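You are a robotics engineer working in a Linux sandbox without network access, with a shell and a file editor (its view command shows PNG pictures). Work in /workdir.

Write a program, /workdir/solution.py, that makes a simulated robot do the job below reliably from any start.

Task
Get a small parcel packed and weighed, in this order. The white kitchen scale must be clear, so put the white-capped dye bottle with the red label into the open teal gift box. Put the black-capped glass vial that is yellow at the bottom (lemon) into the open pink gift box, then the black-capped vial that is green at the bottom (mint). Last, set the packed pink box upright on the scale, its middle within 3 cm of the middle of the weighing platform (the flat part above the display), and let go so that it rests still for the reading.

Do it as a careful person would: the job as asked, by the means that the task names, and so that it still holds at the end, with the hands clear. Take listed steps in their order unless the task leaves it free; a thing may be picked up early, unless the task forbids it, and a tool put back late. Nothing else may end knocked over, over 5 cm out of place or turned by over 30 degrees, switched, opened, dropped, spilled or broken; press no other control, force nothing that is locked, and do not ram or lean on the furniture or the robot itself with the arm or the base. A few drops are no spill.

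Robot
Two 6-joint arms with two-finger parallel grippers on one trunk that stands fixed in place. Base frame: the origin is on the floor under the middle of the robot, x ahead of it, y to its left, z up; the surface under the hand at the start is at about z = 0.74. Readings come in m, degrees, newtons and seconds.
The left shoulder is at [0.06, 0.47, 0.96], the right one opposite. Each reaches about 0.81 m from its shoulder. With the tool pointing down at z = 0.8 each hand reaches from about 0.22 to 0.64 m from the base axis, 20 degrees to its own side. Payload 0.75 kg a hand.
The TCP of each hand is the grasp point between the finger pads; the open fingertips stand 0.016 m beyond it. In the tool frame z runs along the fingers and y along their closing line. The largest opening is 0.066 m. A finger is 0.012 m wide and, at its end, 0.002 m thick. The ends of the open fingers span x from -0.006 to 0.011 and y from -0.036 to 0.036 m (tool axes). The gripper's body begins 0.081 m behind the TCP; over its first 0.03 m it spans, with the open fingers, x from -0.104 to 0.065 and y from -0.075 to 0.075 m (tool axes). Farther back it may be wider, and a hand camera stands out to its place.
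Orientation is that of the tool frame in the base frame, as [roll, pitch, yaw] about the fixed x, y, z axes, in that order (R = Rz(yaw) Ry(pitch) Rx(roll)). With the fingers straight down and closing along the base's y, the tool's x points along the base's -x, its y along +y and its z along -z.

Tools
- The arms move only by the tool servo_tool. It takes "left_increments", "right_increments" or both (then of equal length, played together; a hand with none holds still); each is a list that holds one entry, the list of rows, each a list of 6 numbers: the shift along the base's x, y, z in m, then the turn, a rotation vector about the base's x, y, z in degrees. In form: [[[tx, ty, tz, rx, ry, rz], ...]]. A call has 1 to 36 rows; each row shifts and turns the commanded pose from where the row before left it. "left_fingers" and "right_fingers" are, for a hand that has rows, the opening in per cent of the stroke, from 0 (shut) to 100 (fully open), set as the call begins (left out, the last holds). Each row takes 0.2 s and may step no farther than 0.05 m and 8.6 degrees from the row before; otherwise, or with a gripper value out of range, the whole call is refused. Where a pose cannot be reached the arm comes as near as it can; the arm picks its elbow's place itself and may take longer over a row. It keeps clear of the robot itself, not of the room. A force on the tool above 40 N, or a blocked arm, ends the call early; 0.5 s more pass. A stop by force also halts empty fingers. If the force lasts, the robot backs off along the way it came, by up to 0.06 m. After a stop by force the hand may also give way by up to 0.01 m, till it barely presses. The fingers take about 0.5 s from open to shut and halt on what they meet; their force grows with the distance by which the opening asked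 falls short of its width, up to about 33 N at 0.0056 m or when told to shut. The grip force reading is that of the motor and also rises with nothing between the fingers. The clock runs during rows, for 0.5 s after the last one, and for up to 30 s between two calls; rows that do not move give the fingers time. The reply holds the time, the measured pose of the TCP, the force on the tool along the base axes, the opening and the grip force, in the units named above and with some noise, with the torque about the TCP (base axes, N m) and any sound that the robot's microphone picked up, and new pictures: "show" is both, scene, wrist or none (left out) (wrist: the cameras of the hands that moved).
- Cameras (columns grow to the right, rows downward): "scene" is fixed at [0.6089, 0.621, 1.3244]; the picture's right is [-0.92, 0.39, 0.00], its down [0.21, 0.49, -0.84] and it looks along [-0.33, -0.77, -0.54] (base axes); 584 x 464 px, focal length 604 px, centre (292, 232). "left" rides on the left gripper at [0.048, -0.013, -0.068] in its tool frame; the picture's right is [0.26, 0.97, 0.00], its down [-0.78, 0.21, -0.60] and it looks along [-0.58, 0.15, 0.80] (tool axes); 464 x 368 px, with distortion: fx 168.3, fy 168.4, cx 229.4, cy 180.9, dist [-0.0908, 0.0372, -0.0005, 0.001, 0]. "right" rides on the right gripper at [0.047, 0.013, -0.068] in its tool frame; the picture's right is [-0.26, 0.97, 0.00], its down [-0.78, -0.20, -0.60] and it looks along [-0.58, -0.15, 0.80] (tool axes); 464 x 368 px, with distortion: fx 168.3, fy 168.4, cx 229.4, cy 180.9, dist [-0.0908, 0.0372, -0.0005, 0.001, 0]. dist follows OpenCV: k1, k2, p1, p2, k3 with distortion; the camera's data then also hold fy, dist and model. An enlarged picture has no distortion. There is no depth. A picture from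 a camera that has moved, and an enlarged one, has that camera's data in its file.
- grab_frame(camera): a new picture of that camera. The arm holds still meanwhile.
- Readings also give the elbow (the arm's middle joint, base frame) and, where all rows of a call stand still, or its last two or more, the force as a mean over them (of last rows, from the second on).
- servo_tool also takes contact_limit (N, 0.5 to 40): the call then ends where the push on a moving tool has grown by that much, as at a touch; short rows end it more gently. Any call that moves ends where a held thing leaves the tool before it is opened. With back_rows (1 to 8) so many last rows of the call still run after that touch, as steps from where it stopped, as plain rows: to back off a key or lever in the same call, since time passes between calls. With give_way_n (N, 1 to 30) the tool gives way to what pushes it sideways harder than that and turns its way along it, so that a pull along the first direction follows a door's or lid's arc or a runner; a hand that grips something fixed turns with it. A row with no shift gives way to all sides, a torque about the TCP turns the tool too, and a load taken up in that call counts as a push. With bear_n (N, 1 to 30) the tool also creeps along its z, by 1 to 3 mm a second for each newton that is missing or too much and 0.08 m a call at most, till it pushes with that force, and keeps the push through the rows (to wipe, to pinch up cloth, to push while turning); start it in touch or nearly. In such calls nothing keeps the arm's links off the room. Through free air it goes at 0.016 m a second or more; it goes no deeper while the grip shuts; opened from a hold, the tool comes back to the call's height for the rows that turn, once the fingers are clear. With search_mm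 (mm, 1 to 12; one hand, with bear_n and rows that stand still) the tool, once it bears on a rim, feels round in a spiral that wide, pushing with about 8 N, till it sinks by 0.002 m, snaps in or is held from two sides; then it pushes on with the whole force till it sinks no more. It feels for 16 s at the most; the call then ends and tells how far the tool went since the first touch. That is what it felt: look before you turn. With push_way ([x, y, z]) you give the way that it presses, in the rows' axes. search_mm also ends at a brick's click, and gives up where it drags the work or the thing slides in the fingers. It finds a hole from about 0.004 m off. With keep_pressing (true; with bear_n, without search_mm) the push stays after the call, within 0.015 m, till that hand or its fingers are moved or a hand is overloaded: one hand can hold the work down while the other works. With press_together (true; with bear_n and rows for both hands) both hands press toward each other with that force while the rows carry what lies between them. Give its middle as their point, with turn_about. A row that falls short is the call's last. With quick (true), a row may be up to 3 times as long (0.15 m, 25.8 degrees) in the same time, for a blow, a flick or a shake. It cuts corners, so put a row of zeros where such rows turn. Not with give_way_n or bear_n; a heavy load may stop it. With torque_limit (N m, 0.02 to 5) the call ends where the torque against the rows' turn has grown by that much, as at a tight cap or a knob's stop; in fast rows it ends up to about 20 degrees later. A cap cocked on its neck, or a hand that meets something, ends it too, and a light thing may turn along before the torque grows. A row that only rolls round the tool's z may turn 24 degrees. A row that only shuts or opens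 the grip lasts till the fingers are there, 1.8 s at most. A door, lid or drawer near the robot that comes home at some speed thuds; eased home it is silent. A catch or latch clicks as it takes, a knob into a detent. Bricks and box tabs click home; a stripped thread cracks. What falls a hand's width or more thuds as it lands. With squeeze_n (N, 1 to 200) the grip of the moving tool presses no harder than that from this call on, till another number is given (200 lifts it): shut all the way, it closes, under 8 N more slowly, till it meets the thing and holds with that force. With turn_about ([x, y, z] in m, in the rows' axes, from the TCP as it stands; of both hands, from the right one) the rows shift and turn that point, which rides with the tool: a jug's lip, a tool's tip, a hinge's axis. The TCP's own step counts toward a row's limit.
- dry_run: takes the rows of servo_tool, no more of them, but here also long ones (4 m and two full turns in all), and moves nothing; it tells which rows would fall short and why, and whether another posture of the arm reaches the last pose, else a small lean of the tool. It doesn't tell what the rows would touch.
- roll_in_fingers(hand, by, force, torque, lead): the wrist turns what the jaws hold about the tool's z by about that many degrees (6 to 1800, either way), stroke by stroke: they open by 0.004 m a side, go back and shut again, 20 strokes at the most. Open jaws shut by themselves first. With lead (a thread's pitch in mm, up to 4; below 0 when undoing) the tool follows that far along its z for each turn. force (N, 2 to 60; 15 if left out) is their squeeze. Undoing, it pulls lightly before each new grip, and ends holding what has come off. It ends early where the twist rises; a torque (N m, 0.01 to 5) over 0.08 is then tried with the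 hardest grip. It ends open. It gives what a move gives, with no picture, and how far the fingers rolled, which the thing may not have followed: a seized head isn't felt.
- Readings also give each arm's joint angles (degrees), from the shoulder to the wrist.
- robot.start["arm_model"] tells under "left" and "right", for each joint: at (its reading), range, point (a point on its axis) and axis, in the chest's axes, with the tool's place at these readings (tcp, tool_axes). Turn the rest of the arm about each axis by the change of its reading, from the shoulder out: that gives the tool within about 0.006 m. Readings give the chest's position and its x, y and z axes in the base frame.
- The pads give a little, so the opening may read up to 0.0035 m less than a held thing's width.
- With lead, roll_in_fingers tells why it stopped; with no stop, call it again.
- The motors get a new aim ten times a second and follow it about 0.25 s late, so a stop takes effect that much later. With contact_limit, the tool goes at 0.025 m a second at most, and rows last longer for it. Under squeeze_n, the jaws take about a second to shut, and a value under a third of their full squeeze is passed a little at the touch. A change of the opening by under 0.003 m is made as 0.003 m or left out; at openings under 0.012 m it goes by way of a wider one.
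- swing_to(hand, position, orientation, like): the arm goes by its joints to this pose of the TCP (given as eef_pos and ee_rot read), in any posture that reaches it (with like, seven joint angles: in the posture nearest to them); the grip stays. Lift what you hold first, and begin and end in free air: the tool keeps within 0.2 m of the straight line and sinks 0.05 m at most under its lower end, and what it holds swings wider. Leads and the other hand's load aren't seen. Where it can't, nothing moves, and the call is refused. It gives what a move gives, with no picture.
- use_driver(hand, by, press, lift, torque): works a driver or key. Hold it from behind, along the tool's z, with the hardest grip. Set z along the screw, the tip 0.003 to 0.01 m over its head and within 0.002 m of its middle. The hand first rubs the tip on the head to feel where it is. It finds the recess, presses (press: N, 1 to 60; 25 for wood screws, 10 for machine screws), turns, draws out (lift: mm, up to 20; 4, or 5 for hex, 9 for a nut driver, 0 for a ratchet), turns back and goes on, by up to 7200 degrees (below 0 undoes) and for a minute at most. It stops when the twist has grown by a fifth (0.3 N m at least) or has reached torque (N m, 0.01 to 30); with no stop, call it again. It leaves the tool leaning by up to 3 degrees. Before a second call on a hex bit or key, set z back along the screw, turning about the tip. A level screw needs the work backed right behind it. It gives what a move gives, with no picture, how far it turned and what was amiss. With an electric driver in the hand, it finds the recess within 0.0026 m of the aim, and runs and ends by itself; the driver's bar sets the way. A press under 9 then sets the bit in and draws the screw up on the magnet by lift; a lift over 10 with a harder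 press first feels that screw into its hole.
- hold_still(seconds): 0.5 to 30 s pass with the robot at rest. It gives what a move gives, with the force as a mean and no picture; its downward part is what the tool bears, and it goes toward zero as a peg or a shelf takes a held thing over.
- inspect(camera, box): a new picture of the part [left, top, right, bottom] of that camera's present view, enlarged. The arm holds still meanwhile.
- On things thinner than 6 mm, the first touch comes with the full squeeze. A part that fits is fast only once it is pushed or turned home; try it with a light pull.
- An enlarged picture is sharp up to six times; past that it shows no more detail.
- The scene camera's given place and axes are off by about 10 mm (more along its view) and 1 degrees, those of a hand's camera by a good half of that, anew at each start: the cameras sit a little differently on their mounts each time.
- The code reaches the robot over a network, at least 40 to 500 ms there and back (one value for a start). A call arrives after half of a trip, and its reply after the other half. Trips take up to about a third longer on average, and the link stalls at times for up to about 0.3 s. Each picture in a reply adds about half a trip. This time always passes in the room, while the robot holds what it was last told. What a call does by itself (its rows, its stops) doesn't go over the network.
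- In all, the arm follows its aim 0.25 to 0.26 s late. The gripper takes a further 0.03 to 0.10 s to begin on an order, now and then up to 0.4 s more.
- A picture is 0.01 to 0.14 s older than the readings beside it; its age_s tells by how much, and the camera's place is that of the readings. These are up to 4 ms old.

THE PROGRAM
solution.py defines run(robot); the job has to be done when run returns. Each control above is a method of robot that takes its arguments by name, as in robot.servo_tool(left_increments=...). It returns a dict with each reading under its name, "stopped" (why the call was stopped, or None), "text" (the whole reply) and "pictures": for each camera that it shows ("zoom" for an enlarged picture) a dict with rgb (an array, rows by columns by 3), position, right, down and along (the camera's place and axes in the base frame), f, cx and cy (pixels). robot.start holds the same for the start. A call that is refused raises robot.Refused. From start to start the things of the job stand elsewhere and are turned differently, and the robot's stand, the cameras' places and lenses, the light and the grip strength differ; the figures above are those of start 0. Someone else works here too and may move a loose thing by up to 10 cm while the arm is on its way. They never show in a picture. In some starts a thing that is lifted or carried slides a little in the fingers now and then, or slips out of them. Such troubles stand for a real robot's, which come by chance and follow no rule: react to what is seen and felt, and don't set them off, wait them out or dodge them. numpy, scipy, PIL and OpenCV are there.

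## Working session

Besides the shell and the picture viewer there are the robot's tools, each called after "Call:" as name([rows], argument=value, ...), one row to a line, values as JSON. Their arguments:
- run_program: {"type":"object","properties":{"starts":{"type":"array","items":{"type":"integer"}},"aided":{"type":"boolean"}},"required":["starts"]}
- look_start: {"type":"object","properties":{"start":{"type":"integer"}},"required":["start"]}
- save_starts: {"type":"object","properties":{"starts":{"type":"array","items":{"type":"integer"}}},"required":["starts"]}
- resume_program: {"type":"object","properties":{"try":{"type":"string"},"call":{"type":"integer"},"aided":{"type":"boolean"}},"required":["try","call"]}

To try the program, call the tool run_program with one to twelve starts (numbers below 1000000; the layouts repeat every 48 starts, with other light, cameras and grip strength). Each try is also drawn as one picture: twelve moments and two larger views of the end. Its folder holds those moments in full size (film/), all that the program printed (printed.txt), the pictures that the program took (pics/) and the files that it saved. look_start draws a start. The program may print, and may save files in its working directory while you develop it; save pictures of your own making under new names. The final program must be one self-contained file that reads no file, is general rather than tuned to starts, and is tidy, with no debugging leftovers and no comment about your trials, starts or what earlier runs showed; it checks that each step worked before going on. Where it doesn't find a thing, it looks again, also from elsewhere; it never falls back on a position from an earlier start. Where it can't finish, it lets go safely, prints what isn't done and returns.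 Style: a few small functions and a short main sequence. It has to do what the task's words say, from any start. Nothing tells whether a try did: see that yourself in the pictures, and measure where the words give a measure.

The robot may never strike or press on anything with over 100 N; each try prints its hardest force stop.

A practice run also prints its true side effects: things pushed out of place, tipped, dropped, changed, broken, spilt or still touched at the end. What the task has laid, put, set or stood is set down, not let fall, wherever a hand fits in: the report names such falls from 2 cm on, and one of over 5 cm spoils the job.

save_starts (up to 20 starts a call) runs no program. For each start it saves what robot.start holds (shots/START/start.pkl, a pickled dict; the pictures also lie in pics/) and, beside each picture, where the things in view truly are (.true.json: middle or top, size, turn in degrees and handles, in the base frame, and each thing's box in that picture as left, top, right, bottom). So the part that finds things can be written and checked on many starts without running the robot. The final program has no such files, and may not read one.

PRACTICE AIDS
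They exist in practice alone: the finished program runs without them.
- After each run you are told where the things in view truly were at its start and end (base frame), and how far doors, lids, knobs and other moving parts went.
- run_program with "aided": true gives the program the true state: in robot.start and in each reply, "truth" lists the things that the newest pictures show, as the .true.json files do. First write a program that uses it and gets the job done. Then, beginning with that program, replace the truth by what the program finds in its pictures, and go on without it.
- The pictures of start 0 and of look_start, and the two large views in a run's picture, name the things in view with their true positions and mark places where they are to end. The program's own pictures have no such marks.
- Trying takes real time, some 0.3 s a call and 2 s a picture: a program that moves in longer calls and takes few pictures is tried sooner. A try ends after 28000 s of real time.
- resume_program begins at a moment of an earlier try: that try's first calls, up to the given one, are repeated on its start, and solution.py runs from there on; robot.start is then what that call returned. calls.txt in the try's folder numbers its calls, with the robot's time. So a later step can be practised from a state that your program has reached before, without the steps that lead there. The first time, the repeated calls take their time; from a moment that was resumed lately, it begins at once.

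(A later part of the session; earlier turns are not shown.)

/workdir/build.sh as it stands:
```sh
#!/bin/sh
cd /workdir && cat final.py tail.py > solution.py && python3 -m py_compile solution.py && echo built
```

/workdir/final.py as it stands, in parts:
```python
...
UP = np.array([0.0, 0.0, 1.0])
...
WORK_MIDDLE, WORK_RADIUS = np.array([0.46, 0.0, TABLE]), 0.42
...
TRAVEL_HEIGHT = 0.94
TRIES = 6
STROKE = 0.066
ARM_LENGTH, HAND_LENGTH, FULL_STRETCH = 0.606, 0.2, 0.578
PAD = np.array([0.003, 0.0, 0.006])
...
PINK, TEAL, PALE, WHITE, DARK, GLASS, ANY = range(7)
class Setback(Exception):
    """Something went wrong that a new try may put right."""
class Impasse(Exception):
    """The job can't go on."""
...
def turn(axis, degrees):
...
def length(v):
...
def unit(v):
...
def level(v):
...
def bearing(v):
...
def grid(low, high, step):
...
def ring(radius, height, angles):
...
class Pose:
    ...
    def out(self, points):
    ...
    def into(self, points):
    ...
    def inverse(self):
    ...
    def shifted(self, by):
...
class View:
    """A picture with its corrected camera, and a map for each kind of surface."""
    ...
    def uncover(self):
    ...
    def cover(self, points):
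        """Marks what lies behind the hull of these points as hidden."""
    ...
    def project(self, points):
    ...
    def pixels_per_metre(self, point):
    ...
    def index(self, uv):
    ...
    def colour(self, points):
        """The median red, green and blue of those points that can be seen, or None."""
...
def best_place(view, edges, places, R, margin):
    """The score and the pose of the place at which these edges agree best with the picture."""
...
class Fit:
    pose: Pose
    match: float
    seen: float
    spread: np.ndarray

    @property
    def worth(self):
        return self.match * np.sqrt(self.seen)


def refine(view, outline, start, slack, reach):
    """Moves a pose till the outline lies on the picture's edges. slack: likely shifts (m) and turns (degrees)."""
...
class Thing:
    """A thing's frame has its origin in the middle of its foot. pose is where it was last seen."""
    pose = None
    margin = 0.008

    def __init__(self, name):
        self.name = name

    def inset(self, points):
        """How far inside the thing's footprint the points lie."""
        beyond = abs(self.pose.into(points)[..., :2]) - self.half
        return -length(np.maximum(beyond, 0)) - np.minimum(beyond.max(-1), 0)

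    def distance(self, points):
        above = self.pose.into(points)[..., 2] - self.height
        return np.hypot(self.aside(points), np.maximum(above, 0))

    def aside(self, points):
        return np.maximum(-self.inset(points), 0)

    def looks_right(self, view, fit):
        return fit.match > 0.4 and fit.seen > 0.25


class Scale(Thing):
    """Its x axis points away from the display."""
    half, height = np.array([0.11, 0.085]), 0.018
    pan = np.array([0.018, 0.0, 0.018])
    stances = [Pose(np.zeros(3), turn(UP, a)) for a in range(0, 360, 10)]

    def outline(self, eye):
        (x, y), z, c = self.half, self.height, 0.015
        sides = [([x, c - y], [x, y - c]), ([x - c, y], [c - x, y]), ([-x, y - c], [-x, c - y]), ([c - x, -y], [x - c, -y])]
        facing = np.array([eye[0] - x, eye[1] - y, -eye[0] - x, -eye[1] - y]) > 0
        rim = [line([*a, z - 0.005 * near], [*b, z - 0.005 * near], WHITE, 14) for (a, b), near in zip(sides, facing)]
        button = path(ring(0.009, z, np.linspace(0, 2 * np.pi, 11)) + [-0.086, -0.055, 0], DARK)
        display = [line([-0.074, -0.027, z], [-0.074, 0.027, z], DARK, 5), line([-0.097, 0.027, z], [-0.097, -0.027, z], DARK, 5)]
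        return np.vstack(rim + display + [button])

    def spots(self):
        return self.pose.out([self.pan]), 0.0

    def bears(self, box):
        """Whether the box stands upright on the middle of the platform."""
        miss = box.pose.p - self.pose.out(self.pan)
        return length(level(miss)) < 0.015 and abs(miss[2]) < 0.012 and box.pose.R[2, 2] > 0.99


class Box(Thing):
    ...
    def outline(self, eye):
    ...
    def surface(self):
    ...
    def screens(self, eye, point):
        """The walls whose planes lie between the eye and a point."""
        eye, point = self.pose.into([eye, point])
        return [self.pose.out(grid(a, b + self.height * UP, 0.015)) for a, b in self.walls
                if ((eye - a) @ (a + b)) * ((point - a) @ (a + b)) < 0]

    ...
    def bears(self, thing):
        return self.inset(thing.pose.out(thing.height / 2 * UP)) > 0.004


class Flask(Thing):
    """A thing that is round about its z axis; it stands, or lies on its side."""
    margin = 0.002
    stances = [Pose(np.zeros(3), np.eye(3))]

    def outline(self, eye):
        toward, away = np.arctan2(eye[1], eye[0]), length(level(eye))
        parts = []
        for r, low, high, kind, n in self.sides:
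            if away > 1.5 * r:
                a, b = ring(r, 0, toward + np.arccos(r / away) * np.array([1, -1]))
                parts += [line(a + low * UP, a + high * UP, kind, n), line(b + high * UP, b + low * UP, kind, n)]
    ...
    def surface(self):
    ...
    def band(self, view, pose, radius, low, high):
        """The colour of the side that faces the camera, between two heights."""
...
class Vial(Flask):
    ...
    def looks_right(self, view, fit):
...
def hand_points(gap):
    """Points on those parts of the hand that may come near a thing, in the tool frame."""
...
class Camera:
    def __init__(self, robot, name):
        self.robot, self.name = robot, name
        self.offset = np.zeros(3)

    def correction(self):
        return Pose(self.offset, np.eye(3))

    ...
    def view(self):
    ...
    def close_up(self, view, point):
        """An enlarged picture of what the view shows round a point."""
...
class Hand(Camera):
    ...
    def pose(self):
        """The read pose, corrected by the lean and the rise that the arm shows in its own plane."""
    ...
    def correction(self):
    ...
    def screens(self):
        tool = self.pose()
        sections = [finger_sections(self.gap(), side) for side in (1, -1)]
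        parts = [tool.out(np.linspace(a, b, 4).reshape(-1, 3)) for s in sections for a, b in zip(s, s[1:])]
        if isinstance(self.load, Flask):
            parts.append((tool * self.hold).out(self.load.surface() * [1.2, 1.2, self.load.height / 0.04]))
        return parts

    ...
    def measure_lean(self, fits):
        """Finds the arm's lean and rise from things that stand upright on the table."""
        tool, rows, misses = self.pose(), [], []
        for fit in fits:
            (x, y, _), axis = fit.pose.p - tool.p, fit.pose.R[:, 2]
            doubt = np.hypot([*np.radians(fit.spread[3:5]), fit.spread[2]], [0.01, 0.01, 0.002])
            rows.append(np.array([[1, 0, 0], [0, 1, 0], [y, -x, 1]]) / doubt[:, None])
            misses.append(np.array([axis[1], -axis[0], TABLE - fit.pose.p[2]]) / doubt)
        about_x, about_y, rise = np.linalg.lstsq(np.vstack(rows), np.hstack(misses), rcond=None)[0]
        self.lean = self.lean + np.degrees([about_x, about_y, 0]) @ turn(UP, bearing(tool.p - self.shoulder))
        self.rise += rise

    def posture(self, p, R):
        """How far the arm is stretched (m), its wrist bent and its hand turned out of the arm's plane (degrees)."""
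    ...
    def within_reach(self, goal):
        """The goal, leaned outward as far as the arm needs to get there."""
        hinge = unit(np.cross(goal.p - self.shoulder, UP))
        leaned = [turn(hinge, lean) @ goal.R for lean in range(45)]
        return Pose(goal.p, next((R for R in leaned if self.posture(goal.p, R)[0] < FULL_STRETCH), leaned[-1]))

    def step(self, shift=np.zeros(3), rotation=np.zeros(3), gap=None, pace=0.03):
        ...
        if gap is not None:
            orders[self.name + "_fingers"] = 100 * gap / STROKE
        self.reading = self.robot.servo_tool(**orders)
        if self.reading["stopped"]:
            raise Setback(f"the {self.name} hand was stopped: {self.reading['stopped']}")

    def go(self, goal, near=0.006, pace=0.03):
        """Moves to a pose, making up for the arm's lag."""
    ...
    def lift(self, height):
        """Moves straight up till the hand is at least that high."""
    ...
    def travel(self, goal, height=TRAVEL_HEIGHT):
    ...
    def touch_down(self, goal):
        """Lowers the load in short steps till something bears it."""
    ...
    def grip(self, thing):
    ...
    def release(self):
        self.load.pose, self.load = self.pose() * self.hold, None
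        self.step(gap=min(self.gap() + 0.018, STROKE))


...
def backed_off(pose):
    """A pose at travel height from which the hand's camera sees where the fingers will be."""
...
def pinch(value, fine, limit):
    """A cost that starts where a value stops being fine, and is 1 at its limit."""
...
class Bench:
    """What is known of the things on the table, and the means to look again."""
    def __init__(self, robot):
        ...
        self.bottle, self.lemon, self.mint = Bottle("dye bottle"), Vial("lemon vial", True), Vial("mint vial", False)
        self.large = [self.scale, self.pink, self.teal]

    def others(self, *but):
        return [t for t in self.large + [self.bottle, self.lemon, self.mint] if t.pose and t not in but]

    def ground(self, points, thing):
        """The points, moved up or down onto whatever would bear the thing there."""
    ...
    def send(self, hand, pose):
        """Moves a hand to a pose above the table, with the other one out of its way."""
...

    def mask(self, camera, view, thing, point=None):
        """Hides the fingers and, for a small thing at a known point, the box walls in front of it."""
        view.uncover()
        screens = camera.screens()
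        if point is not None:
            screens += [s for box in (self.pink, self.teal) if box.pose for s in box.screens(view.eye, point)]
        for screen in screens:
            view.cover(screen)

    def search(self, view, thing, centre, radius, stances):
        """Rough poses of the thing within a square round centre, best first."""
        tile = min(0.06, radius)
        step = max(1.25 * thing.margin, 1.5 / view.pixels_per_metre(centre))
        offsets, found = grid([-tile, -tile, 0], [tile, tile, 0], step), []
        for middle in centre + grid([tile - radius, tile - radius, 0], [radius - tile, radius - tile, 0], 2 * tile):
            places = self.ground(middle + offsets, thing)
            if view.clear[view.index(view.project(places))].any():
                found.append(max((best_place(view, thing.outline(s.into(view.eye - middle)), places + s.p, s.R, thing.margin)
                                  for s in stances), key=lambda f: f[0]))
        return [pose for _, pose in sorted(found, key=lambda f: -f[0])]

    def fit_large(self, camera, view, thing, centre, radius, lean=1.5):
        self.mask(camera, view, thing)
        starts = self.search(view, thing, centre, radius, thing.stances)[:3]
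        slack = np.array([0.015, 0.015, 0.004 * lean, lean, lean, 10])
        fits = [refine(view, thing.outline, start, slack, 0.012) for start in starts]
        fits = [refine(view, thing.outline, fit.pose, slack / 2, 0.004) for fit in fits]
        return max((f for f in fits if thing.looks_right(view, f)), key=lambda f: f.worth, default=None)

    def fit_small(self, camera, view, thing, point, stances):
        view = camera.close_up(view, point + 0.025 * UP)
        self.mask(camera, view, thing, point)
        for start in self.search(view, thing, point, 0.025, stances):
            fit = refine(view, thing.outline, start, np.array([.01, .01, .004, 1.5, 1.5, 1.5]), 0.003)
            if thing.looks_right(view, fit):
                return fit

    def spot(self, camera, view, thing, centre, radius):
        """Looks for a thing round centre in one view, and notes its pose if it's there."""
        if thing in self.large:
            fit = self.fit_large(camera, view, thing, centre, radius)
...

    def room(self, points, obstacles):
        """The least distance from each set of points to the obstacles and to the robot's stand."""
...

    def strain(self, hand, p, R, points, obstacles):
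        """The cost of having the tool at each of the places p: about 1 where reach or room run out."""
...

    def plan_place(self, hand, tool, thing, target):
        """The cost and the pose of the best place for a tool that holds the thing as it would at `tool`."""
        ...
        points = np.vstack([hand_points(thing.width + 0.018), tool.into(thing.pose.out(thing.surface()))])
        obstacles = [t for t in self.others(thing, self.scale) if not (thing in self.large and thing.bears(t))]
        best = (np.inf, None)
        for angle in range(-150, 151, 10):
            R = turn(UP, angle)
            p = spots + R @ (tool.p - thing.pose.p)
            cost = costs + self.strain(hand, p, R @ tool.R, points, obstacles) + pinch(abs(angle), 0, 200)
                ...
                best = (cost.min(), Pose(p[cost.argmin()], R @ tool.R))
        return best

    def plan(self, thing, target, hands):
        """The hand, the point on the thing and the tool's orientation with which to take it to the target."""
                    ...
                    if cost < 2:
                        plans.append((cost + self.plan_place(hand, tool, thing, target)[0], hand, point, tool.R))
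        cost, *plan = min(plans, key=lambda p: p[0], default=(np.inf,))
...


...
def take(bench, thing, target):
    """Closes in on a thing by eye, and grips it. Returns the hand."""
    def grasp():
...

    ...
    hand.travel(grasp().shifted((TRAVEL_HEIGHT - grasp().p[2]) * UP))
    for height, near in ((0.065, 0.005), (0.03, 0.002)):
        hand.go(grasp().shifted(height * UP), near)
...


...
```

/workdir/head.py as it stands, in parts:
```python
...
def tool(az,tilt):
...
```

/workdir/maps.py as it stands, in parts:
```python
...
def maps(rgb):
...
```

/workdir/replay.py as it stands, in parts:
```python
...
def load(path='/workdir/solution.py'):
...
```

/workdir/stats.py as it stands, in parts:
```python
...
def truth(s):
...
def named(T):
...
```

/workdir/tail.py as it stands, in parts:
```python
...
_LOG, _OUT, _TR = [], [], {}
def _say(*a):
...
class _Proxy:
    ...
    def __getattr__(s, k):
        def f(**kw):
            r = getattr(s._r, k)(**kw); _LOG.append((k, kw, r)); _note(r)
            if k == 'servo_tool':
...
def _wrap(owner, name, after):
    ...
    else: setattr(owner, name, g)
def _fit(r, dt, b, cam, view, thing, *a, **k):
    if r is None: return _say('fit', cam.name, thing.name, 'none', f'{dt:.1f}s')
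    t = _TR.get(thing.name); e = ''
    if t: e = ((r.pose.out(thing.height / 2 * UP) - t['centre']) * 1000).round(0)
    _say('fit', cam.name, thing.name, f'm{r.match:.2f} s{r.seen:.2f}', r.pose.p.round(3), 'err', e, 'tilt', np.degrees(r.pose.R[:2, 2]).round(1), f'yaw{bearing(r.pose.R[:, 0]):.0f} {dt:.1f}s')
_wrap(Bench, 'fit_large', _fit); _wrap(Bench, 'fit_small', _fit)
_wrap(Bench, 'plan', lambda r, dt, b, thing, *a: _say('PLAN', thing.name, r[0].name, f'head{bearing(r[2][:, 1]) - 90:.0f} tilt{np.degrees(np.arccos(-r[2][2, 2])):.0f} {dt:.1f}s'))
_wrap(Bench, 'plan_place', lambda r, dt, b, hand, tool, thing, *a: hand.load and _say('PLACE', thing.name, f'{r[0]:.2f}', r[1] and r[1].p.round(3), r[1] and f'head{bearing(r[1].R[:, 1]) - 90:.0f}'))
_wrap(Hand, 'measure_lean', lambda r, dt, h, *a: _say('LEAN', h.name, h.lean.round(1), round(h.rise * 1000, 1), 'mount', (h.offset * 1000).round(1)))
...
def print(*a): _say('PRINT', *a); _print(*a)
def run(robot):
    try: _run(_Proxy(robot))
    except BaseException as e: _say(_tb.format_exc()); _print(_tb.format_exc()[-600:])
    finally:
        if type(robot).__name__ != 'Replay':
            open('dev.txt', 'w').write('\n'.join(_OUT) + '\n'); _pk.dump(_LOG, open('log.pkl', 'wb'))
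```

```bash
cd /workdir && grep ' mv ' runs/008_start0/dev.txt | sed -n 1,48p
```

```text
[2]   mv l [-69.3 292.5 -81.4] 1d  -> [ 201.6  399.3 1008.1] F [10. -8.  4.] gap 0.0659 t4 
[3]   mv r [-130.  -271.7  -22.9] 1d  -> [ 202.7 -399.8 1006.6] F [10.  6.  4.] gap 0.0659 t7 
[4]   mv r [127.3 239.8 -26.6] 32d  -> [ 324.7 -164.1  975.1] F [ -8. -12.  -3.] gap 0.0659 t10 
[7]   mv r [-124.7 -235.9   28.5] 31d  -> [ 203.6 -392.9 1007.5] F [10.  7.  4.] gap 0.0659 t19 
[8]   mv l [ 128.4 -239.3  -28.1] 32d  -> [325.5 166.7 973.1] F [-9. 12. -3.] gap 0.0659 t22 
[9]   mv l [ 4.5 -6.7  6.9] 1d  -> [330.  158.4 980.3] F [-9. 13. -4.] gap 0.0659 t23 
[12]   mv l [-130.   241.6    8.6] 33d  -> [202.5 395.7 995.1] F [10. -7.  4.] gap 0.0659 t32 
[22]   mv l [ 127.5 -233.4  -66.2] 39d  -> [326.1 170.2 924.5] F [-8. 11. -0.] gap 0.0659 t42 
[23]   mv l [0. 0. 0.] 0d 78.78787878787878 -> [326.7 169.5 924.6] F [-9.  8.  1.] gap 0.0522 t44 
[26]   mv l [ 0.   0.  12.3] 0d  -> [326.8 169.1 929.4] F [-5.  5. -7.] gap 0.0522 t48 
[27]   mv l [ 32.5 -21.8  -0.5] 50d  -> [359.  145.2 935.2] F [-14.  14.  -4.] gap 0.0522 t51 
[28]   mv l [  0.3   2.1 -44.9] 1d  -> [363.6 146.1 895.9] F [ 3. -3.  6.] gap 0.0522 t52 
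[29]   mv l [-4.3  1.2 -5.6] 0d  -> [359.6 148.  888.6] F [ 5. -4.  6.] gap 0.0522 t54 
[32]   mv l [  0.3  -1.4 -38.6] 0d  -> [360.  146.2 849.9] F [ 4. -2.  6.] gap 0.0522 t57 
[35]   mv l [ -1.5   1.7 -22.9] 0d  -> [357.9 147.5 828.3] F [ 4. -3.  6.] gap 0.0522 t61 
[36]   mv l [0. 0. 0.] 0d 0.0 -> [358.1 147.7 827.3] F [ 1. -1.  8.] gap 0.0218 t63 
[37]   mv l [0. 0. 0.] 0d  -> [358.1 147.7 827.3] F [ 1. -1.  7.] gap 0.0218 t64 
[38]   mv l [  0.    0.  109.6] 0d  -> [354.2 150.  916.6] F [-1.  1. -9.] gap 0.0218 t67 
[39]   mv l [ 0.   0.  20.3] 3d  -> [355.6 148.5 937.4] F [ 4. -5. -6.] gap 0.0218 t68 
[40]   mv l [-29.6  65.1  -8.5] 10d  -> [326.3 212.  938. ] F [ 12. -13.   0.] gap 0.0218 t70 
[42]   mv l [ -5.9 -20.7  -9.1] 1d  -> [317.7 196.1 936. ] F [-10.  12.  -1.] gap 0.0218 t73 
[43]   mv l [  2.7  -4.8 -93. ] 1d  -> [324.2 186.8 848.9] F [ 3. -2.  7.] gap 0.0218 t75 
[44]   mv l [-3.8  4.5 -5.9] 1d  -> [320.4 189.8 843.2] F [ 2. -2.  5.] gap 0.0218 t76 
[45]   mv l [ 0.  0. -3.] 0d  -> [320.3 190.6 839.4] F [ 2. -3.  7.] gap 0.0218 t78 
[46]   mv l [ 0.  0. -3.] 0d  -> [320.4 190.7 836.5] F [ 2. -3.  6.] gap 0.0218 t79 
[47]   mv l [ 0.  0. -3.] 0d  -> [320.7 190.5 833.9] F [ 3. -3.  6.] gap 0.0218 t80 
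[48]   mv l [ 0.  0. -3.] 0d  -> [321.1 190.2 830.3] F [ 2. -3.  6.] gap 0.0218 t82 
[49]   mv l [ 0.  0. -3.] 0d  -> [320.7 190.4 827.8] F [ 2. -2.  7.] gap 0.0218 t83 
[50]   mv l [ 0.  0. -3.] 0d  -> [320.9 190.2 827.5] F [ 4. -4. 13.] gap 0.0218 t84 
[51]   mv l [0. 0. 0.] 0d 60.303030303030305 -> [320.9 190.  827.7] F [ 2. -1.  0.] gap 0.04 t87 
[52]   mv l [  0.    0.  109.2] 0d  -> [316.9 194.  915.2] F [ -0.   1. -10.] gap 0.04 t90 
[53]   mv l [ 0.   0.  21.7] 3d  -> [316.7 194.  937.1] F [ -0.   0. -10.] gap 0.04 t91 
[60]   mv l [ 138.4 -143.3   -8.2] 33d  -> [455.4  52.1 936.7] F [-14.  16.  -2.] gap 0.04 t100 
[61]   mv l [0. 0. 0.] 0d 66.66666666666666 -> [455.7  52.  936.8] F [ 2. -1.  0.] gap 0.044 t102 
[64]   mv l [ 28.2 -34.1  -7.9] 2d  -> [486.8  15.7 929.7] F [-21.  25.  -5.] gap 0.044 t107 
[65]   mv l [ -2.9   2.2 -75.2] 1d  -> [484.   15.8 859.6] F [ 5. -5.  6.] gap 0.044 t108 
[66]   mv l [-0.1  2.1 -5.1] 1d  -> [483.6  17.3 854. ] F [ 5. -5.  6.] gap 0.044 t110 
[69]   mv l [ -0.7   1.5 -32.6] 0d  -> [483.1  19.7 821.1] F [ 4. -5.  6.] gap 0.044 t113 
[72]   mv l [ -0.9  -0.2 -26.7] 0d  -> [483.   20.1 794.1] F [ 6. -5.  6.] gap 0.044 t115 
[73]   mv l [0. 0. 0.] 0d 0.0 -> [482.2  20.3 792.6] F [-4.  5.  6.] gap 0.02 t117 
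[74]   mv l [0. 0. 0.] 0d  -> [482.3  20.3 792.6] F [-4.  4.  5.] gap 0.02 t119 
[75]   mv l [  0.    0.  144.3] 0d  -> [479.6  22.2 902.5] F [ -1.   1. -10.] gap 0.02 t122 
[76]   mv l [ 0.   0.  34.4] 3d  -> [481.4  19.2 942.9] F [ 22. -24.   3.] gap 0.02 t124 
[77]   mv l [-168.3  176.4  -14. ] 20d  -> [314.2 195.  950.1] F [ 10. -12.   0.] gap 0.02 t126 
[78]   mv l [ -1.1   0.6 -21.2] 2d  -> [313.2 194.9 940.1] F [-0. -2.  7.] gap 0.02 t128 
[79]   mv l [ -0.1   0.7 -11.2] 2d  -> [312.4 195.7 929.2] F [-2.  3.  2.] gap 0.02 t129 
[81]   mv l [-23.8 -18.8  -0.3] 30d  -> [286.5 181.  925.6] F [-6. 14. -4.] gap 0.02 t133 
[82]   mv l [  2.1  -4.1 -96.6] 0d  -> [291.2 173.4 833.4] F [ 2. -3.  6.] gap 0.02 t135 
```

```bash
cd /workdir && python3 - <<'E'
import re
s=open('final.py').read()
def rep(a,b):
    global s
    assert s.count(a)==1,(s.count(a),a); s=s.replace(a,b)
rep('''    def looks_right(self, view, fit):
        return fit.match > 0.4 and fit.seen > 0.25

''','')
rep('''        return np.vstack(rim + display + [button])
''','''        return np.vstack(rim + display + [button])

    def shows(self, view, pose):
        """Whether the dark button is where it should be; None if that place can't be seen."""
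        angles = np.arange(12) * np.pi / 6
        button, beside = (view.colour(pose.out(ring(r, self.height, angles) + self.button)) for r in (0.005, 0.014))
        if button is not None and beside is not None:
            return button[1] < 0.7 * beside[1] and beside[0] < 1.5 * beside[1]
''')
rep('''np.linspace(0, 2 * np.pi, 11)) + [-0.086, -0.055, 0], DARK)''','''np.linspace(0, 2 * np.pi, 11)) + self.button, DARK)''')
rep('''    pan = np.array([0.018, 0.0, 0.018])
''','''    pan, button = np.array([0.018, 0.0, 0.018]), np.array([-0.086, -0.055, 0.0])
''')
rep('''    def aside(self, points):
        return abs(self.inset(points))
''','''    def shows(self, view, pose):
        """Whether the outer walls have the box's colour; None if they can't be seen."""
        eye = pose.into(view.eye)
        points = [a + (b - a) * along + height * UP for a, b in self.walls if unit(eye - a) @ unit(a + b) > 0.12
                  for along in (0.12, 0.22, 0.32, 0.68, 0.78, 0.88) for height in (0.025, 0.05, 0.075)]
        at = view.index(view.project(pose.out(np.reshape(points, (-1, 3)))))
        if view.clear[at].sum() > 7:
            return np.average(view.maps[at + (self.colour,)] > 0.3, weights=view.clear[at]) > 0.4

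    def aside(self, points):
        return abs(self.inset(points))
''')
rep('''    def looks_right(self, view, fit):
        label, shoulder, cap = (self.band(view, fit.pose, *band) for band in
                                ((.0105, .003, .010), (.0105, .027, .034), (.009, .049, .056)))
        if fit.match < 0.4 or label is None or shoulder is None or cap is None:
            return False
        return cap[1] < 0.8 * shoulder[1] and (label[2] < 0.52 * label[1]) == self.yellow
''','''    def shows(self, view, pose):
        """Whether the cap is dark and the label has this vial's colour; None if they can't be seen."""
        label, shoulder, cap = (self.band(view, pose, *band) for band in
                                ((.0105, .003, .010), (.0105, .027, .034), (.009, .049, .056)))
        if label is not None and shoulder is not None and cap is not None:
            return cap[1] < 0.8 * shoulder[1] and (label[2] < 0.52 * label[1]) == self.yellow
''')
rep('''    def looks_right(self, view, fit):
        shoulder, cap = self.band(view, fit.pose, .0145, .039, .046), self.band(view, fit.pose, .0115, .061, .072)
        if fit.match < 0.4 or shoulder is None or cap is None:
            return False
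        return cap[1] > 1.4 * shoulder[1] and cap[0] < 1.5 * cap[1]
''','''    def shows(self, view, pose):
        """Whether a white cap sits on a dark shoulder; None if they can't be seen."""
        shoulder, cap = self.band(view, pose, .0145, .039, .046), self.band(view, pose, .0115, .061, .072)
        if shoulder is not None and cap is not None:
            return cap[1] > 1.4 * shoulder[1] and cap[0] < 1.5 * cap[1]
''')
open('final.py','w').write(s)
E
./build.sh && cat > t8.py <<'E'
from replay import *; from stats import truth,named; import time
S=load('/workdir/final.py')
class R0:
    def __init__(s,st): s.start=st
def tp(t,k): return S.Pose(np.r_[t['centre'][:2],.74],S.turn(S.UP,t['yaw']+(90 if k=='scale' else 0)))
rows=[]
for s in range(0,48,2):
    st=pickle.load(open(f'shots/{s}/start.pkl','rb')); N=named(truth(s)); b=S.Bench(R0(st)); o=f'{s:2d}'
    for cam in (b.scene,*b.hands):
        v=S.View(st['pictures'][cam.name],cam.correction()); o+=f' |{cam.name[0]}'
        for k in('scale','pink','teal'):
            th=getattr(b,k); b.mask(cam,v,th)
            starts=b.search(v,th,S.WORK_MIDDLE,S.WORK_RADIUS,th.stances)[:5]
            slack=np.array([.015,.015,.012,3,3,10])
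            fits=[S.refine(v,th.outline,S.refine(v,th.outline,p,slack,.012).pose,slack/2,.004) for p in starts]
            T=tp(N[k],k); good=lambda f:S.length(S.level(f.pose.p-T.p))<.05 and (k!='scale' or f.pose.R[0,0]>.9)
            for i,f in enumerate(fits): rows.append((s,cam.name,k,i,good(f),f.match,f.seen,th.shows(v,f.pose)))
            ok=[f for f in fits if th.shows(v,f.pose) and f.match>.4]
            f=max(ok,key=lambda f:f.worth,default=None)
            o+=' '+k[0]+(' --------' if f is None else f"{'+' if good(f) else 'X'}{f.match:.2f} {f.seen:.1f}")
    print(o)
print('false & shown:',[(r[0],r[1],r[2],round(r[5],2),round(r[6],2)) for r in rows if not r[4] and r[7]])
print('true & contradicted:',[(r[0],r[1],r[2],round(r[5],2),round(r[6],2)) for r in rows if r[4] and r[7]==False and r[5]>.4])
E
time python3 t8.py
```

```text
built
 0 |s s+0.95 1.0 p+0.95 1.0 t -------- |l s+0.98 1.0 p+0.92 0.8 t+0.88 1.0 |r s -------- p -------- t --------
 2 |s s+0.94 1.0 p+0.94 1.0 t+0.97 1.0 |l s+0.96 0.9 p+0.92 0.3 t+0.57 1.0 |r s -------- p -------- t --------
 4 |s s+0.94 1.0 p+0.92 1.0 t+0.97 1.0 |l s+0.96 1.0 p+0.93 0.6 t+0.76 1.0 |r s -------- p -------- t --------
 6 |s s+0.83 1.0 p+0.69 1.0 t+0.98 1.0 |l s+0.98 1.0 p+0.96 0.8 t+0.98 1.0 |r s+0.96 0.7 p+0.98 0.8 t --------
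 8 |s s+0.94 1.0 p+0.87 1.0 t+0.95 1.0 |l sX0.46 1.0 p -------- t+0.94 1.0 |r s -------- p -------- t+0.89 0.1
10 |s s+0.97 1.0 p+0.95 1.0 t -------- |l s+0.98 1.0 p+0.99 0.7 t+0.80 1.0 |r s+0.97 0.6 p -------- t --------
12 |s s+0.97 1.0 p+0.79 1.0 t+0.90 1.0 |l s+0.97 1.0 p+0.88 0.9 t+0.96 1.0 |r s+0.94 0.7 p -------- t --------
14 |s s+0.81 1.0 p+0.74 1.0 t+0.91 1.0 |l s -------- p+0.93 0.2 t+0.78 1.0 |r s+0.97 0.9 p -------- t --------
16 |s s+0.83 1.0 p+0.92 1.0 t+0.84 1.0 |l s+0.96 0.9 p+0.84 0.5 t+0.60 0.7 |r s+0.88 0.5 p+0.96 0.9 t --------
18 |s s+0.98 1.0 p+0.96 1.0 t+0.90 1.0 |l s+0.95 1.0 p+0.90 0.4 t+0.93 1.0 |r s+0.97 1.0 p+0.90 1.0 t+0.94 0.4
20 |s s+0.98 1.0 p+0.93 1.0 t+0.91 1.0 |l s+0.98 1.0 p+0.93 0.6 t+0.95 1.0 |r s -------- p -------- t --------
22 |s s+0.98 1.0 p+0.86 1.0 t+0.99 1.0 |l s+0.96 1.0 p+0.95 0.9 t+0.61 1.0 |r s+0.94 0.7 p -------- t --------
24 |s s+0.85 1.0 p+0.92 1.0 t+0.98 1.0 |l s+0.97 1.0 p+0.88 0.7 t+0.97 1.0 |r s+0.96 0.6 p+0.93 1.0 t+1.00 0.2
26 |s s+0.96 1.0 p+0.90 1.0 t+0.88 1.0 |l s+0.98 1.0 p+0.72 0.7 t+0.72 0.8 |r s -------- p -------- t --------
28 |s s+0.98 1.0 p+0.83 1.0 t+1.00 1.0 |l s+0.95 1.0 p+1.00 0.4 t+0.89 1.0 |r s+0.96 0.8 p -------- t --------
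30 |s s+0.90 1.0 p+0.74 1.0 t+0.85 1.0 |l s -------- p+1.00 0.5 t+0.96 1.0 |r s+0.79 0.7 p -------- t --------
32 |s s+0.82 1.0 p+0.88 1.0 t -------- |l s+0.96 1.0 p+0.81 0.6 t+0.92 1.0 |r s+0.95 0.8 p -------- t --------
34 |s s+0.85 1.0 p+0.76 1.0 t+0.97 1.0 |l s+0.95 1.0 p+0.83 0.5 t+0.86 1.0 |r s+0.91 0.4 p -------- t --------
36 |s s+0.98 1.0 p+0.78 1.0 t+0.82 0.9 |l s+0.96 1.0 p+0.85 0.7 t+0.93 1.0 |r s -------- p -------- t --------
38 |s s+0.77 1.0 p+0.74 1.0 t+0.57 0.8 |l s+0.98 1.0 p+0.83 0.9 t+0.90 1.0 |r s+0.93 0.8 p -------- t --------
40 |s s+1.00 1.0 p+0.95 1.0 t+0.90 1.0 |l s+1.00 0.9 p+0.90 0.6 t+0.94 1.0 |r s+1.00 0.7 p -------- t --------
42 |s s+0.86 1.0 p+0.80 1.0 t+0.82 1.0 |l s+0.99 1.0 p -------- t+0.75 1.0 |r s -------- p -------- t --------
44 |s s+0.97 1.0 p+0.88 1.0 t -------- |l s+0.96 1.0 p+0.93 0.6 t+0.90 1.0 |r s+0.96 0.7 p+0.91 1.0 t --------
46 |s s+0.42 1.0 p+0.97 1.0 t+0.70 1.0 |l s -------- p+1.00 0.5 t+0.98 0.7 |r sX0.65 0.9 p -------- t --------
false & shown: [(0, 'scene', 'scale', np.float64(0.41), np.float64(1.0)), (0, 'scene', 'pink', np.float64(0.39), np.float64(1.0)), (2, 'left', 'scale', np.float64(0.52), np.float64(1.0)), (4, 'scene', 'scale', np.float64(0.51), np.float64(1.0)), (4, 'scene', 'teal', np.float64(0.34), np.float64(1.0)), (4, 'left', 'pink', np.float64(0.53), np.float64(0.55)), (6, 'scene', 'scale', np.float64(0.37), np.float64(1.0)), (6, 'left', 'pink', np.float64(0.28), np.float64(0.84)), (6, 'right', 'scale', np.float64(0.63), np.float64(0.76)), (8, 'left', 'scale', np.float64(0.46), np.float64(0.99)), (14, 'left', 'teal', np.float64(0.36), np.float64(0.81)), (14, 'right', 'scale', np.float64(0.46), np.float64(0.91)), (16, 'scene', 'teal', np.float64(0.35), np.float64(1.0)), (18, 'scene', 'scale', np.float64(0.53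), np.float64(0.74)), (18, 'right', 'pink', np.float64(0.33), np.float64(0.89)), (24, 'scene', 'scale', np.float64(0.6), np.float64(0.75)), (24, 'right', 'scale', np.float64(0.6), np.float64(1.0)), (26, 'scene', 'pink', np.float64(0.28), np.float64(1.0)), (26, 'scene', 'pink', np.float64(0.23), np.float64(1.0)), (26, 'left', 'scale', np.float64(0.62), np.float64(0.66)), (34, 'left', 'teal', np.float64(0.25), np.float64(1.0)), (42, 'scene', 'teal', np.float64(0.26), np.float64(0.86)), (46, 'scene', 'pink', np.float64(0.27), np.float64(1.0)), (46, 'right', 'scale', np.float64(0.65), np.float64(0.88))]
true & contradicted: [(16, 'scene', 'scale', np.float64(0.41), np.float64(1.0)), (16, 'left', 'scale', np.float64(0.42), np.float64(0.88)), (30, 'left', 'teal', np.float64(0.51), np.float64(0.78)), (32, 'scene', 'scale', np.float64(0.47), np.float64(1.0)), (40, 'scene', 'scale', np.float64(0.4), np.float64(1.0)), (42, 'left', 'pink', np.float64(0.74), np.float64(0.89))]
real	5m38.256s
user	5m35.955s
sys	0m2.040s
```

```bash
cd /workdir && python3 - <<'E'
s=open('final.py').read()
def rep(a,b):
    global s
    assert s.count(a)==1,(s.count(a),a); s=s.replace(a,b)
def between(a,b,new):
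    global s
    i=s.index(a); j=s.index(b,i); s=s[:i]+new+s[j:]
rep('''    spread: np.ndarray

    @property''','''    spread: np.ndarray
    marks: bool | None = None

    @property''')
rep('''    pose = None
    margin = 0.008

    def __init__(self, name):
        self.name = name
''','''    pose = None
    margin, slack = 0.008, np.array([0.012, 0.012, 0.006, 1.5, 1.5, 8])
    look_alikes = (0,)

    def __init__(self, name):
        self.name = name

    def middle(self, pose=None):
        return (pose or self.pose).out(self.height / 2 * UP)

    def stance(self, R):
        """The resting pose nearest to an orientation, from the point on the ground under the thing's middle."""
        return Pose(np.zeros(3), turn(UP, bearing(R[:, 0])))
''')
rep('''    stances = [Pose(np.zeros(3), turn(UP, a)) for a in range(0, 360, 10)]
''','''    stances = [Pose(np.zeros(3), turn(UP, a)) for a in range(0, 180, 10)]
    look_alikes = (0, 180)
''')
between('''        """Whether the dark button is where''','''    def spots(self):
        return self.pose.out([self.pan])''','''        """Whether the button and the display are dark on a white top; None if they can't be seen."""
        angles = np.arange(12) * np.pi / 6
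        parts = [ring(0.005, 0, angles) + self.button, ring(0.014, 0, angles) + self.button,
                 grid([-0.092, -0.022, 0], [-0.079, 0.022, 0], 0.005), grid([-0.092, 0.04, 0], [-0.079, 0.07, 0], 0.005)]
        colours = [view.colour(pose.out(part + self.height * UP)) for part in parts]
        if all(c is not None for c in colours):
            button, by_button, display, by_display = colours
            return button[1] < 0.75 * by_button[1] and display[0] < 0.92 * by_display[0] < 1.4 * by_display[1]

''')
rep("return self.inset(thing.pose.out(thing.height / 2 * UP)) > 0.004","return self.inset(thing.middle()) > 0.004")
rep('''    margin = 0.002
    stances''','''    margin, slack = 0.002, np.array([0.008, 0.008, 0.004, 1.5, 1.5, 1.5])
    stances''')
rep('''        """The walls whose planes lie between the eye and a point."""
        eye, point = self.pose.into([eye, point])
''','''        """The walls whose planes lie between the eye and a point."""
        eye, point = self.pose.into([eye, point])
''')
rep('''        self.reading = self.robot.servo_tool(**orders)
''','''        self.reading = self.robot.servo_tool(**orders)
        if self.load:
            self.load.pose = self.pose() * self.hold
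''')
rep("        self.load.pose, self.load = self.pose() * self.hold, None\n","        self.load = None\n")
rep("parts.append((tool * self.hold).out(","parts.append(self.load.pose.out(")
rep("ARM_LENGTH, HAND_LENGTH, FULL_STRETCH = 0.606, 0.2, 0.578","ARM_LENGTH, HAND_LENGTH = 0.606, 0.2\nEASY_STRETCH, FULL_STRETCH = 0.566, 0.58")
rep('''        leaned = [turn(hinge, lean) @ goal.R for lean in range(45)]
        return Pose(goal.p, next((R for R in leaned if self.posture(goal.p, R)[0] < FULL_STRETCH), leaned[-1]))''',
'''        limit = np.interp(goal.p[2], [0.86, 0.9], [FULL_STRETCH, EASY_STRETCH])
        leaned = [turn(hinge, lean) @ goal.R for lean in range(45)]
        return Pose(goal.p, next((R for R in leaned if self.posture(goal.p, R)[0] < limit), leaned[-1]))''')
between('''    def mask(self, camera''','''    def room(self''','''    def mask(self, camera, view, thing, point=None):
        """Hides the fingers, and what the boxes hide of the thing; a small one must be at a known point for that."""
        view.uncover()
        screens = camera.screens()
        for box in (self.pink, self.teal):
            if box.pose and box is not thing and point is not None:
                screens += [box.pose.out(box.surface())] if thing in self.large else box.screens(view.eye, point)
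        for screen in screens:
            view.cover(screen)

    def search(self, view, thing, centre, radius, stances):
        """Scores and rough poses of the thing within a square round centre, best first."""
        tile = min(0.06, radius)
        step = max(1.25 * thing.margin, 1.5 / view.pixels_per_metre(centre))
        offsets, found = grid([-tile, -tile, 0], [tile, tile, 0], step), []
        for middle in centre + grid([tile - radius, tile - radius, 0], [radius - tile, radius - tile, 0], 2 * tile):
            places = self.ground(middle + offsets, thing)
            if tile == radius or view.clear[view.index(view.project(places))].any():
                found.append(max((best_place(view, thing.outline(s.into(view.eye - places.mean(0))), places + s.p, s.R, thing.margin)
                                  for s in stances), key=lambda f: f[0]))
        return sorted(found, key=lambda f: -f[0])

    def fit_near(self, camera, view, thing, pose):
        """The best fit of the thing's outline close to a pose."""
        middle = thing.middle(pose)
        if thing not in self.large and view.pixels_per_metre(middle) < 1000 and view.colour([middle]) is not None:
            view = camera.close_up(view, middle)
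        self.mask(camera, view, thing, middle)
        stances = [thing.stance(turn(UP, angle) @ pose.R) for angle in (0, -6, 6)]
        _, rough = self.search(view, thing, middle, 0.025, stances)[0]
        rough = refine(view, thing.outline, rough, thing.slack * camera.doubt, 1.5 * thing.margin).pose
        fit = refine(view, thing.outline, rough, thing.slack * camera.doubt / 2, 0.5 * thing.margin)
        fit.marks = thing.shows(view, fit.pose)
        return fit

    def discover(self, camera, view, thing, centre, radius):
        """Fits round centre in which the thing's own marks show, the likeliest first."""
        self.mask(camera, view, thing)
        for score, rough in self.search(view, thing, centre, radius, thing.stances)[:4]:
            for angle in thing.look_alikes if score > 0.2 else ():
                fit = self.fit_near(camera, view, thing, Pose(rough.p, turn(UP, angle) @ rough.R))
                if fit.marks and fit.match > 0.5:
                    yield fit

    def spot(self, camera, view, thing, centre=WORK_MIDDLE, radius=WORK_RADIUS):
        """Looks for a thing where it was last seen, then round centre. Notes its pose and returns the fit, if any."""
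        best = thing.pose and self.fit_near(camera, view, thing, thing.pose)
        if best and (best.match < 0.45 or best.seen < 0.25 or best.marks is not None and not best.marks):
            best = None
        if not best or best.match < 0.7 and thing in self.large:
            for fit in self.discover(camera, view, thing, centre, radius):
                if not best or fit.worth > 1.1 * best.worth:
                    best = fit
                if best.match > 0.75 or thing not in self.large:
                    break
        if best:
            thing.pose = best.pose
        return best

    def watch(self, hand, thing):
        """Brings the large things and this one up to date from the hand's camera."""
        view = hand.view()
        for other in self.large:
            if other not in (thing, hand.load):
                self.spot(hand, view, other, other.pose.p, 0.12)
        if not self.spot(hand, view, thing, thing.pose.p, 0.12):
            raise Setback(f"the {thing.name} isn't where it was")

    def cameras(self):
        """Cameras to look with, one after another: first as they stand, then from the lookouts."""
        yield self.active
        yield self.scene
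        for i in range(len(self.active.lookouts)):
            for hand in sorted(self.hands, key=lambda h: h is not self.active):
                self.send(hand, hand.lookouts[i])
                yield hand

    def find(self, *things):
        for camera in self.cameras():
            view = camera.view()
            things = [thing for thing in things if not self.spot(camera, view, thing)]
            if not things:
                return
        raise Impasse(f"the {things[0].name} can't be found")

    def survey(self):
        """Finds the things, and by the large ones the errors of both arms and of the scene camera."""
        for hand in self.hands:
            hand.travel(hand.rest)
        view = self.scene.view()
        sighted = {thing: thing.pose.p for thing in self.large + self.small if self.spot(self.scene, view, thing)}
        for hand in self.hands[::-1]:
            for lookout in hand.lookouts:
                self.send(hand, lookout)
                view = hand.view()
                fits = [fit for thing in self.large if (fit := self.spot(hand, view, thing))]
                if fits:
                    hand.measure_lean(fits)
                    break
            view = View(view.picture, hand.correction())
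            for thing in self.large:
                self.spot(hand, view, thing)
        if sighted.keys() & self.large:
            self.scene.offset = np.median([thing.pose.p - sighted[thing] for thing in sighted.keys() & self.large], 0)
        for thing in sighted.keys() & self.small:
            thing.pose = thing.pose.shifted(self.scene.offset)
        missing = [thing for thing in self.large + self.small if not thing.pose]
        if missing:
            self.find(*missing)

''')
rep('''        self.large = [self.scale, self.pink, self.teal]
''','''        self.large, self.small = [self.scale, self.pink, self.teal], [self.bottle, self.lemon, self.mint]
''')
rep("self.large + [self.bottle, self.lemon, self.mint] if","self.large + self.small if")
rep('''        self.offset = np.zeros(3)

    def correction''','''        self.offset = np.zeros(3)
        self.doubt = 2.5

    def correction''')
rep('''        self.rise += rise
''','''        self.rise += rise
        self.doubt = 1
''')
between('''    def plan_place(''','''        obstacles = [t for t in self.others(thing, self.scale)''','''    def plan_place(self, hand, axes, hold, thing, target):
        """The cost and the pose of the best place for a tool that has taken the thing with these axes."""
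        spots, costs = target.spots()
        points = np.vstack([hand_points(thing.width + 0.018), hold.out(thing.surface())])
''')
between('''            R = turn(UP, angle)
            p = spots''','''        return best

    def plan(''','''            R = turn(UP, angle) @ axes
            p = spots - R @ hold.p
            cost = costs + self.strain(hand, p, R, points, obstacles) + pinch(abs(angle), 0, 200)
            if target is self.scale:
                cost += 0.2 * np.sin(np.radians(2 * bearing(target.pose.R.T @ R @ hold.R[:, 0]))) ** 2
            if cost.min() < best[0]:
                best = (cost.min(), Pose(p[cost.argmin()], R))
''')
rep("plans.append((cost + self.plan_place(hand, tool, thing, target)[0], hand, point, tool.R))",
    "cost += self.plan_place(hand, tool.R, tool.inverse() * thing.pose, thing, target)[0]\n                        plans.append((cost, hand, point, tool.R))")
between('''    for height, near in ((0.065''','''def run(robot):''','''    for height, near in ((0.065, 0.006), (0.03, 0.002)):
        aim = grasp()
        hand.go(aim.shifted(height * UP), near)
        bench.watch(hand, thing)
        if length(grasp().p - aim.p) > 0.015:
            raise Setback(f"the {thing.name} has moved")
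    hand.go(grasp(), near=0.002, pace=0.015)
    hand.grip(thing)
    return hand


def put(bench, hand, target):
    """Carries what the hand holds to the target, and sets it down there."""
    thing, taken = hand.load, hand.pose()
    height = taken.p[2] + 0.045 if thing in bench.large else TRAVEL_HEIGHT
    _, goal = bench.plan_place(hand, taken.R, hand.hold, thing, target)
    if thing not in bench.large:
        hand.travel(backed_off(goal))
        bench.watch(hand, target)
        _, goal = bench.plan_place(hand, taken.R, hand.hold, thing, target)
    hand.travel(goal.shifted((height - goal.p[2]) * UP), height)
    hand.touch_down(goal)
    hand.release()
    hand.travel(backed_off(goal))


def bring(bench, thing, target):
    """Gets a thing into or onto its target, and sees that it's there."""
    for _ in range(TRIES):
        try:
            put(bench, take(bench, thing, target), target)
        except Setback as setback:
            print(f"Trying again: {setback}")
            if bench.active.load:
                raise Impasse(str(setback))
            bench.active.lift(TRAVEL_HEIGHT)
        bench.find(target, thing)
        if target.bears(thing):
            return
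    raise Impasse(f"the {thing.name} doesn't get to the {target.name}")


''')
open('final.py','w').write(s)
s=open('tail.py').read()
between("def _fit(","_wrap(Bench, 'plan',",'''def _fit(r, dt, b, cam, view, thing, *a, **k):
    t = _TR.get(thing.name); e = ''
    if t: e = ((thing.middle(r.pose) - t['centre']) * 1000).round(0)
    _say(' fit', cam.name, thing.name, f'm{r.match:.2f} s{r.seen:.2f}', r.marks, r.pose.p.round(3), 'err', e, 'tilt', np.degrees(r.pose.R[:2, 2]).round(1), f'yaw{bearing(r.pose.R[:, 0]):.0f}')
_wrap(Bench, 'fit_near', _fit)
_wrap(Bench, 'search', lambda r, dt, b, v, thing, c, rad, *a: rad > .03 and _say(' search', thing.name, rad, [round(float(x[0]), 2) for x in r[:4]], f'{dt:.1f}s'))
_wrap(Bench, 'spot', lambda r, dt, b, cam, v, thing, *a: _say('SPOT', cam.name, thing.name, r and f'm{r.match:.2f} s{r.seen:.2f} {r.pose.p.round(3)} ' + (str(((thing.middle(r.pose) - _TR[thing.name]['centre']) * 1000).round(0)) if thing.name in _TR else '')))
''')
rep("lambda r, dt, b, hand, tool, thing, *a","lambda r, dt, b, hand, axes, hold, thing, *a")
rep("r = getattr(s._r, k)(**kw); _LOG.append((k, kw, r))","w = _time.time(); r = getattr(s._r, k)(**kw); _W[k] = _W.get(k, 0) + _time.time() - w; _LOG.append((k, kw, r))")
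rep("_H = []","_H, _W = [], {}")
rep("    finally:\n","    finally:\n        _say('WALL', _W, _time.process_time())\n")
open('tail.py','w').write(s)
E
./build.sh; python3 --version
```

```text
built
Python 3.13.15
```

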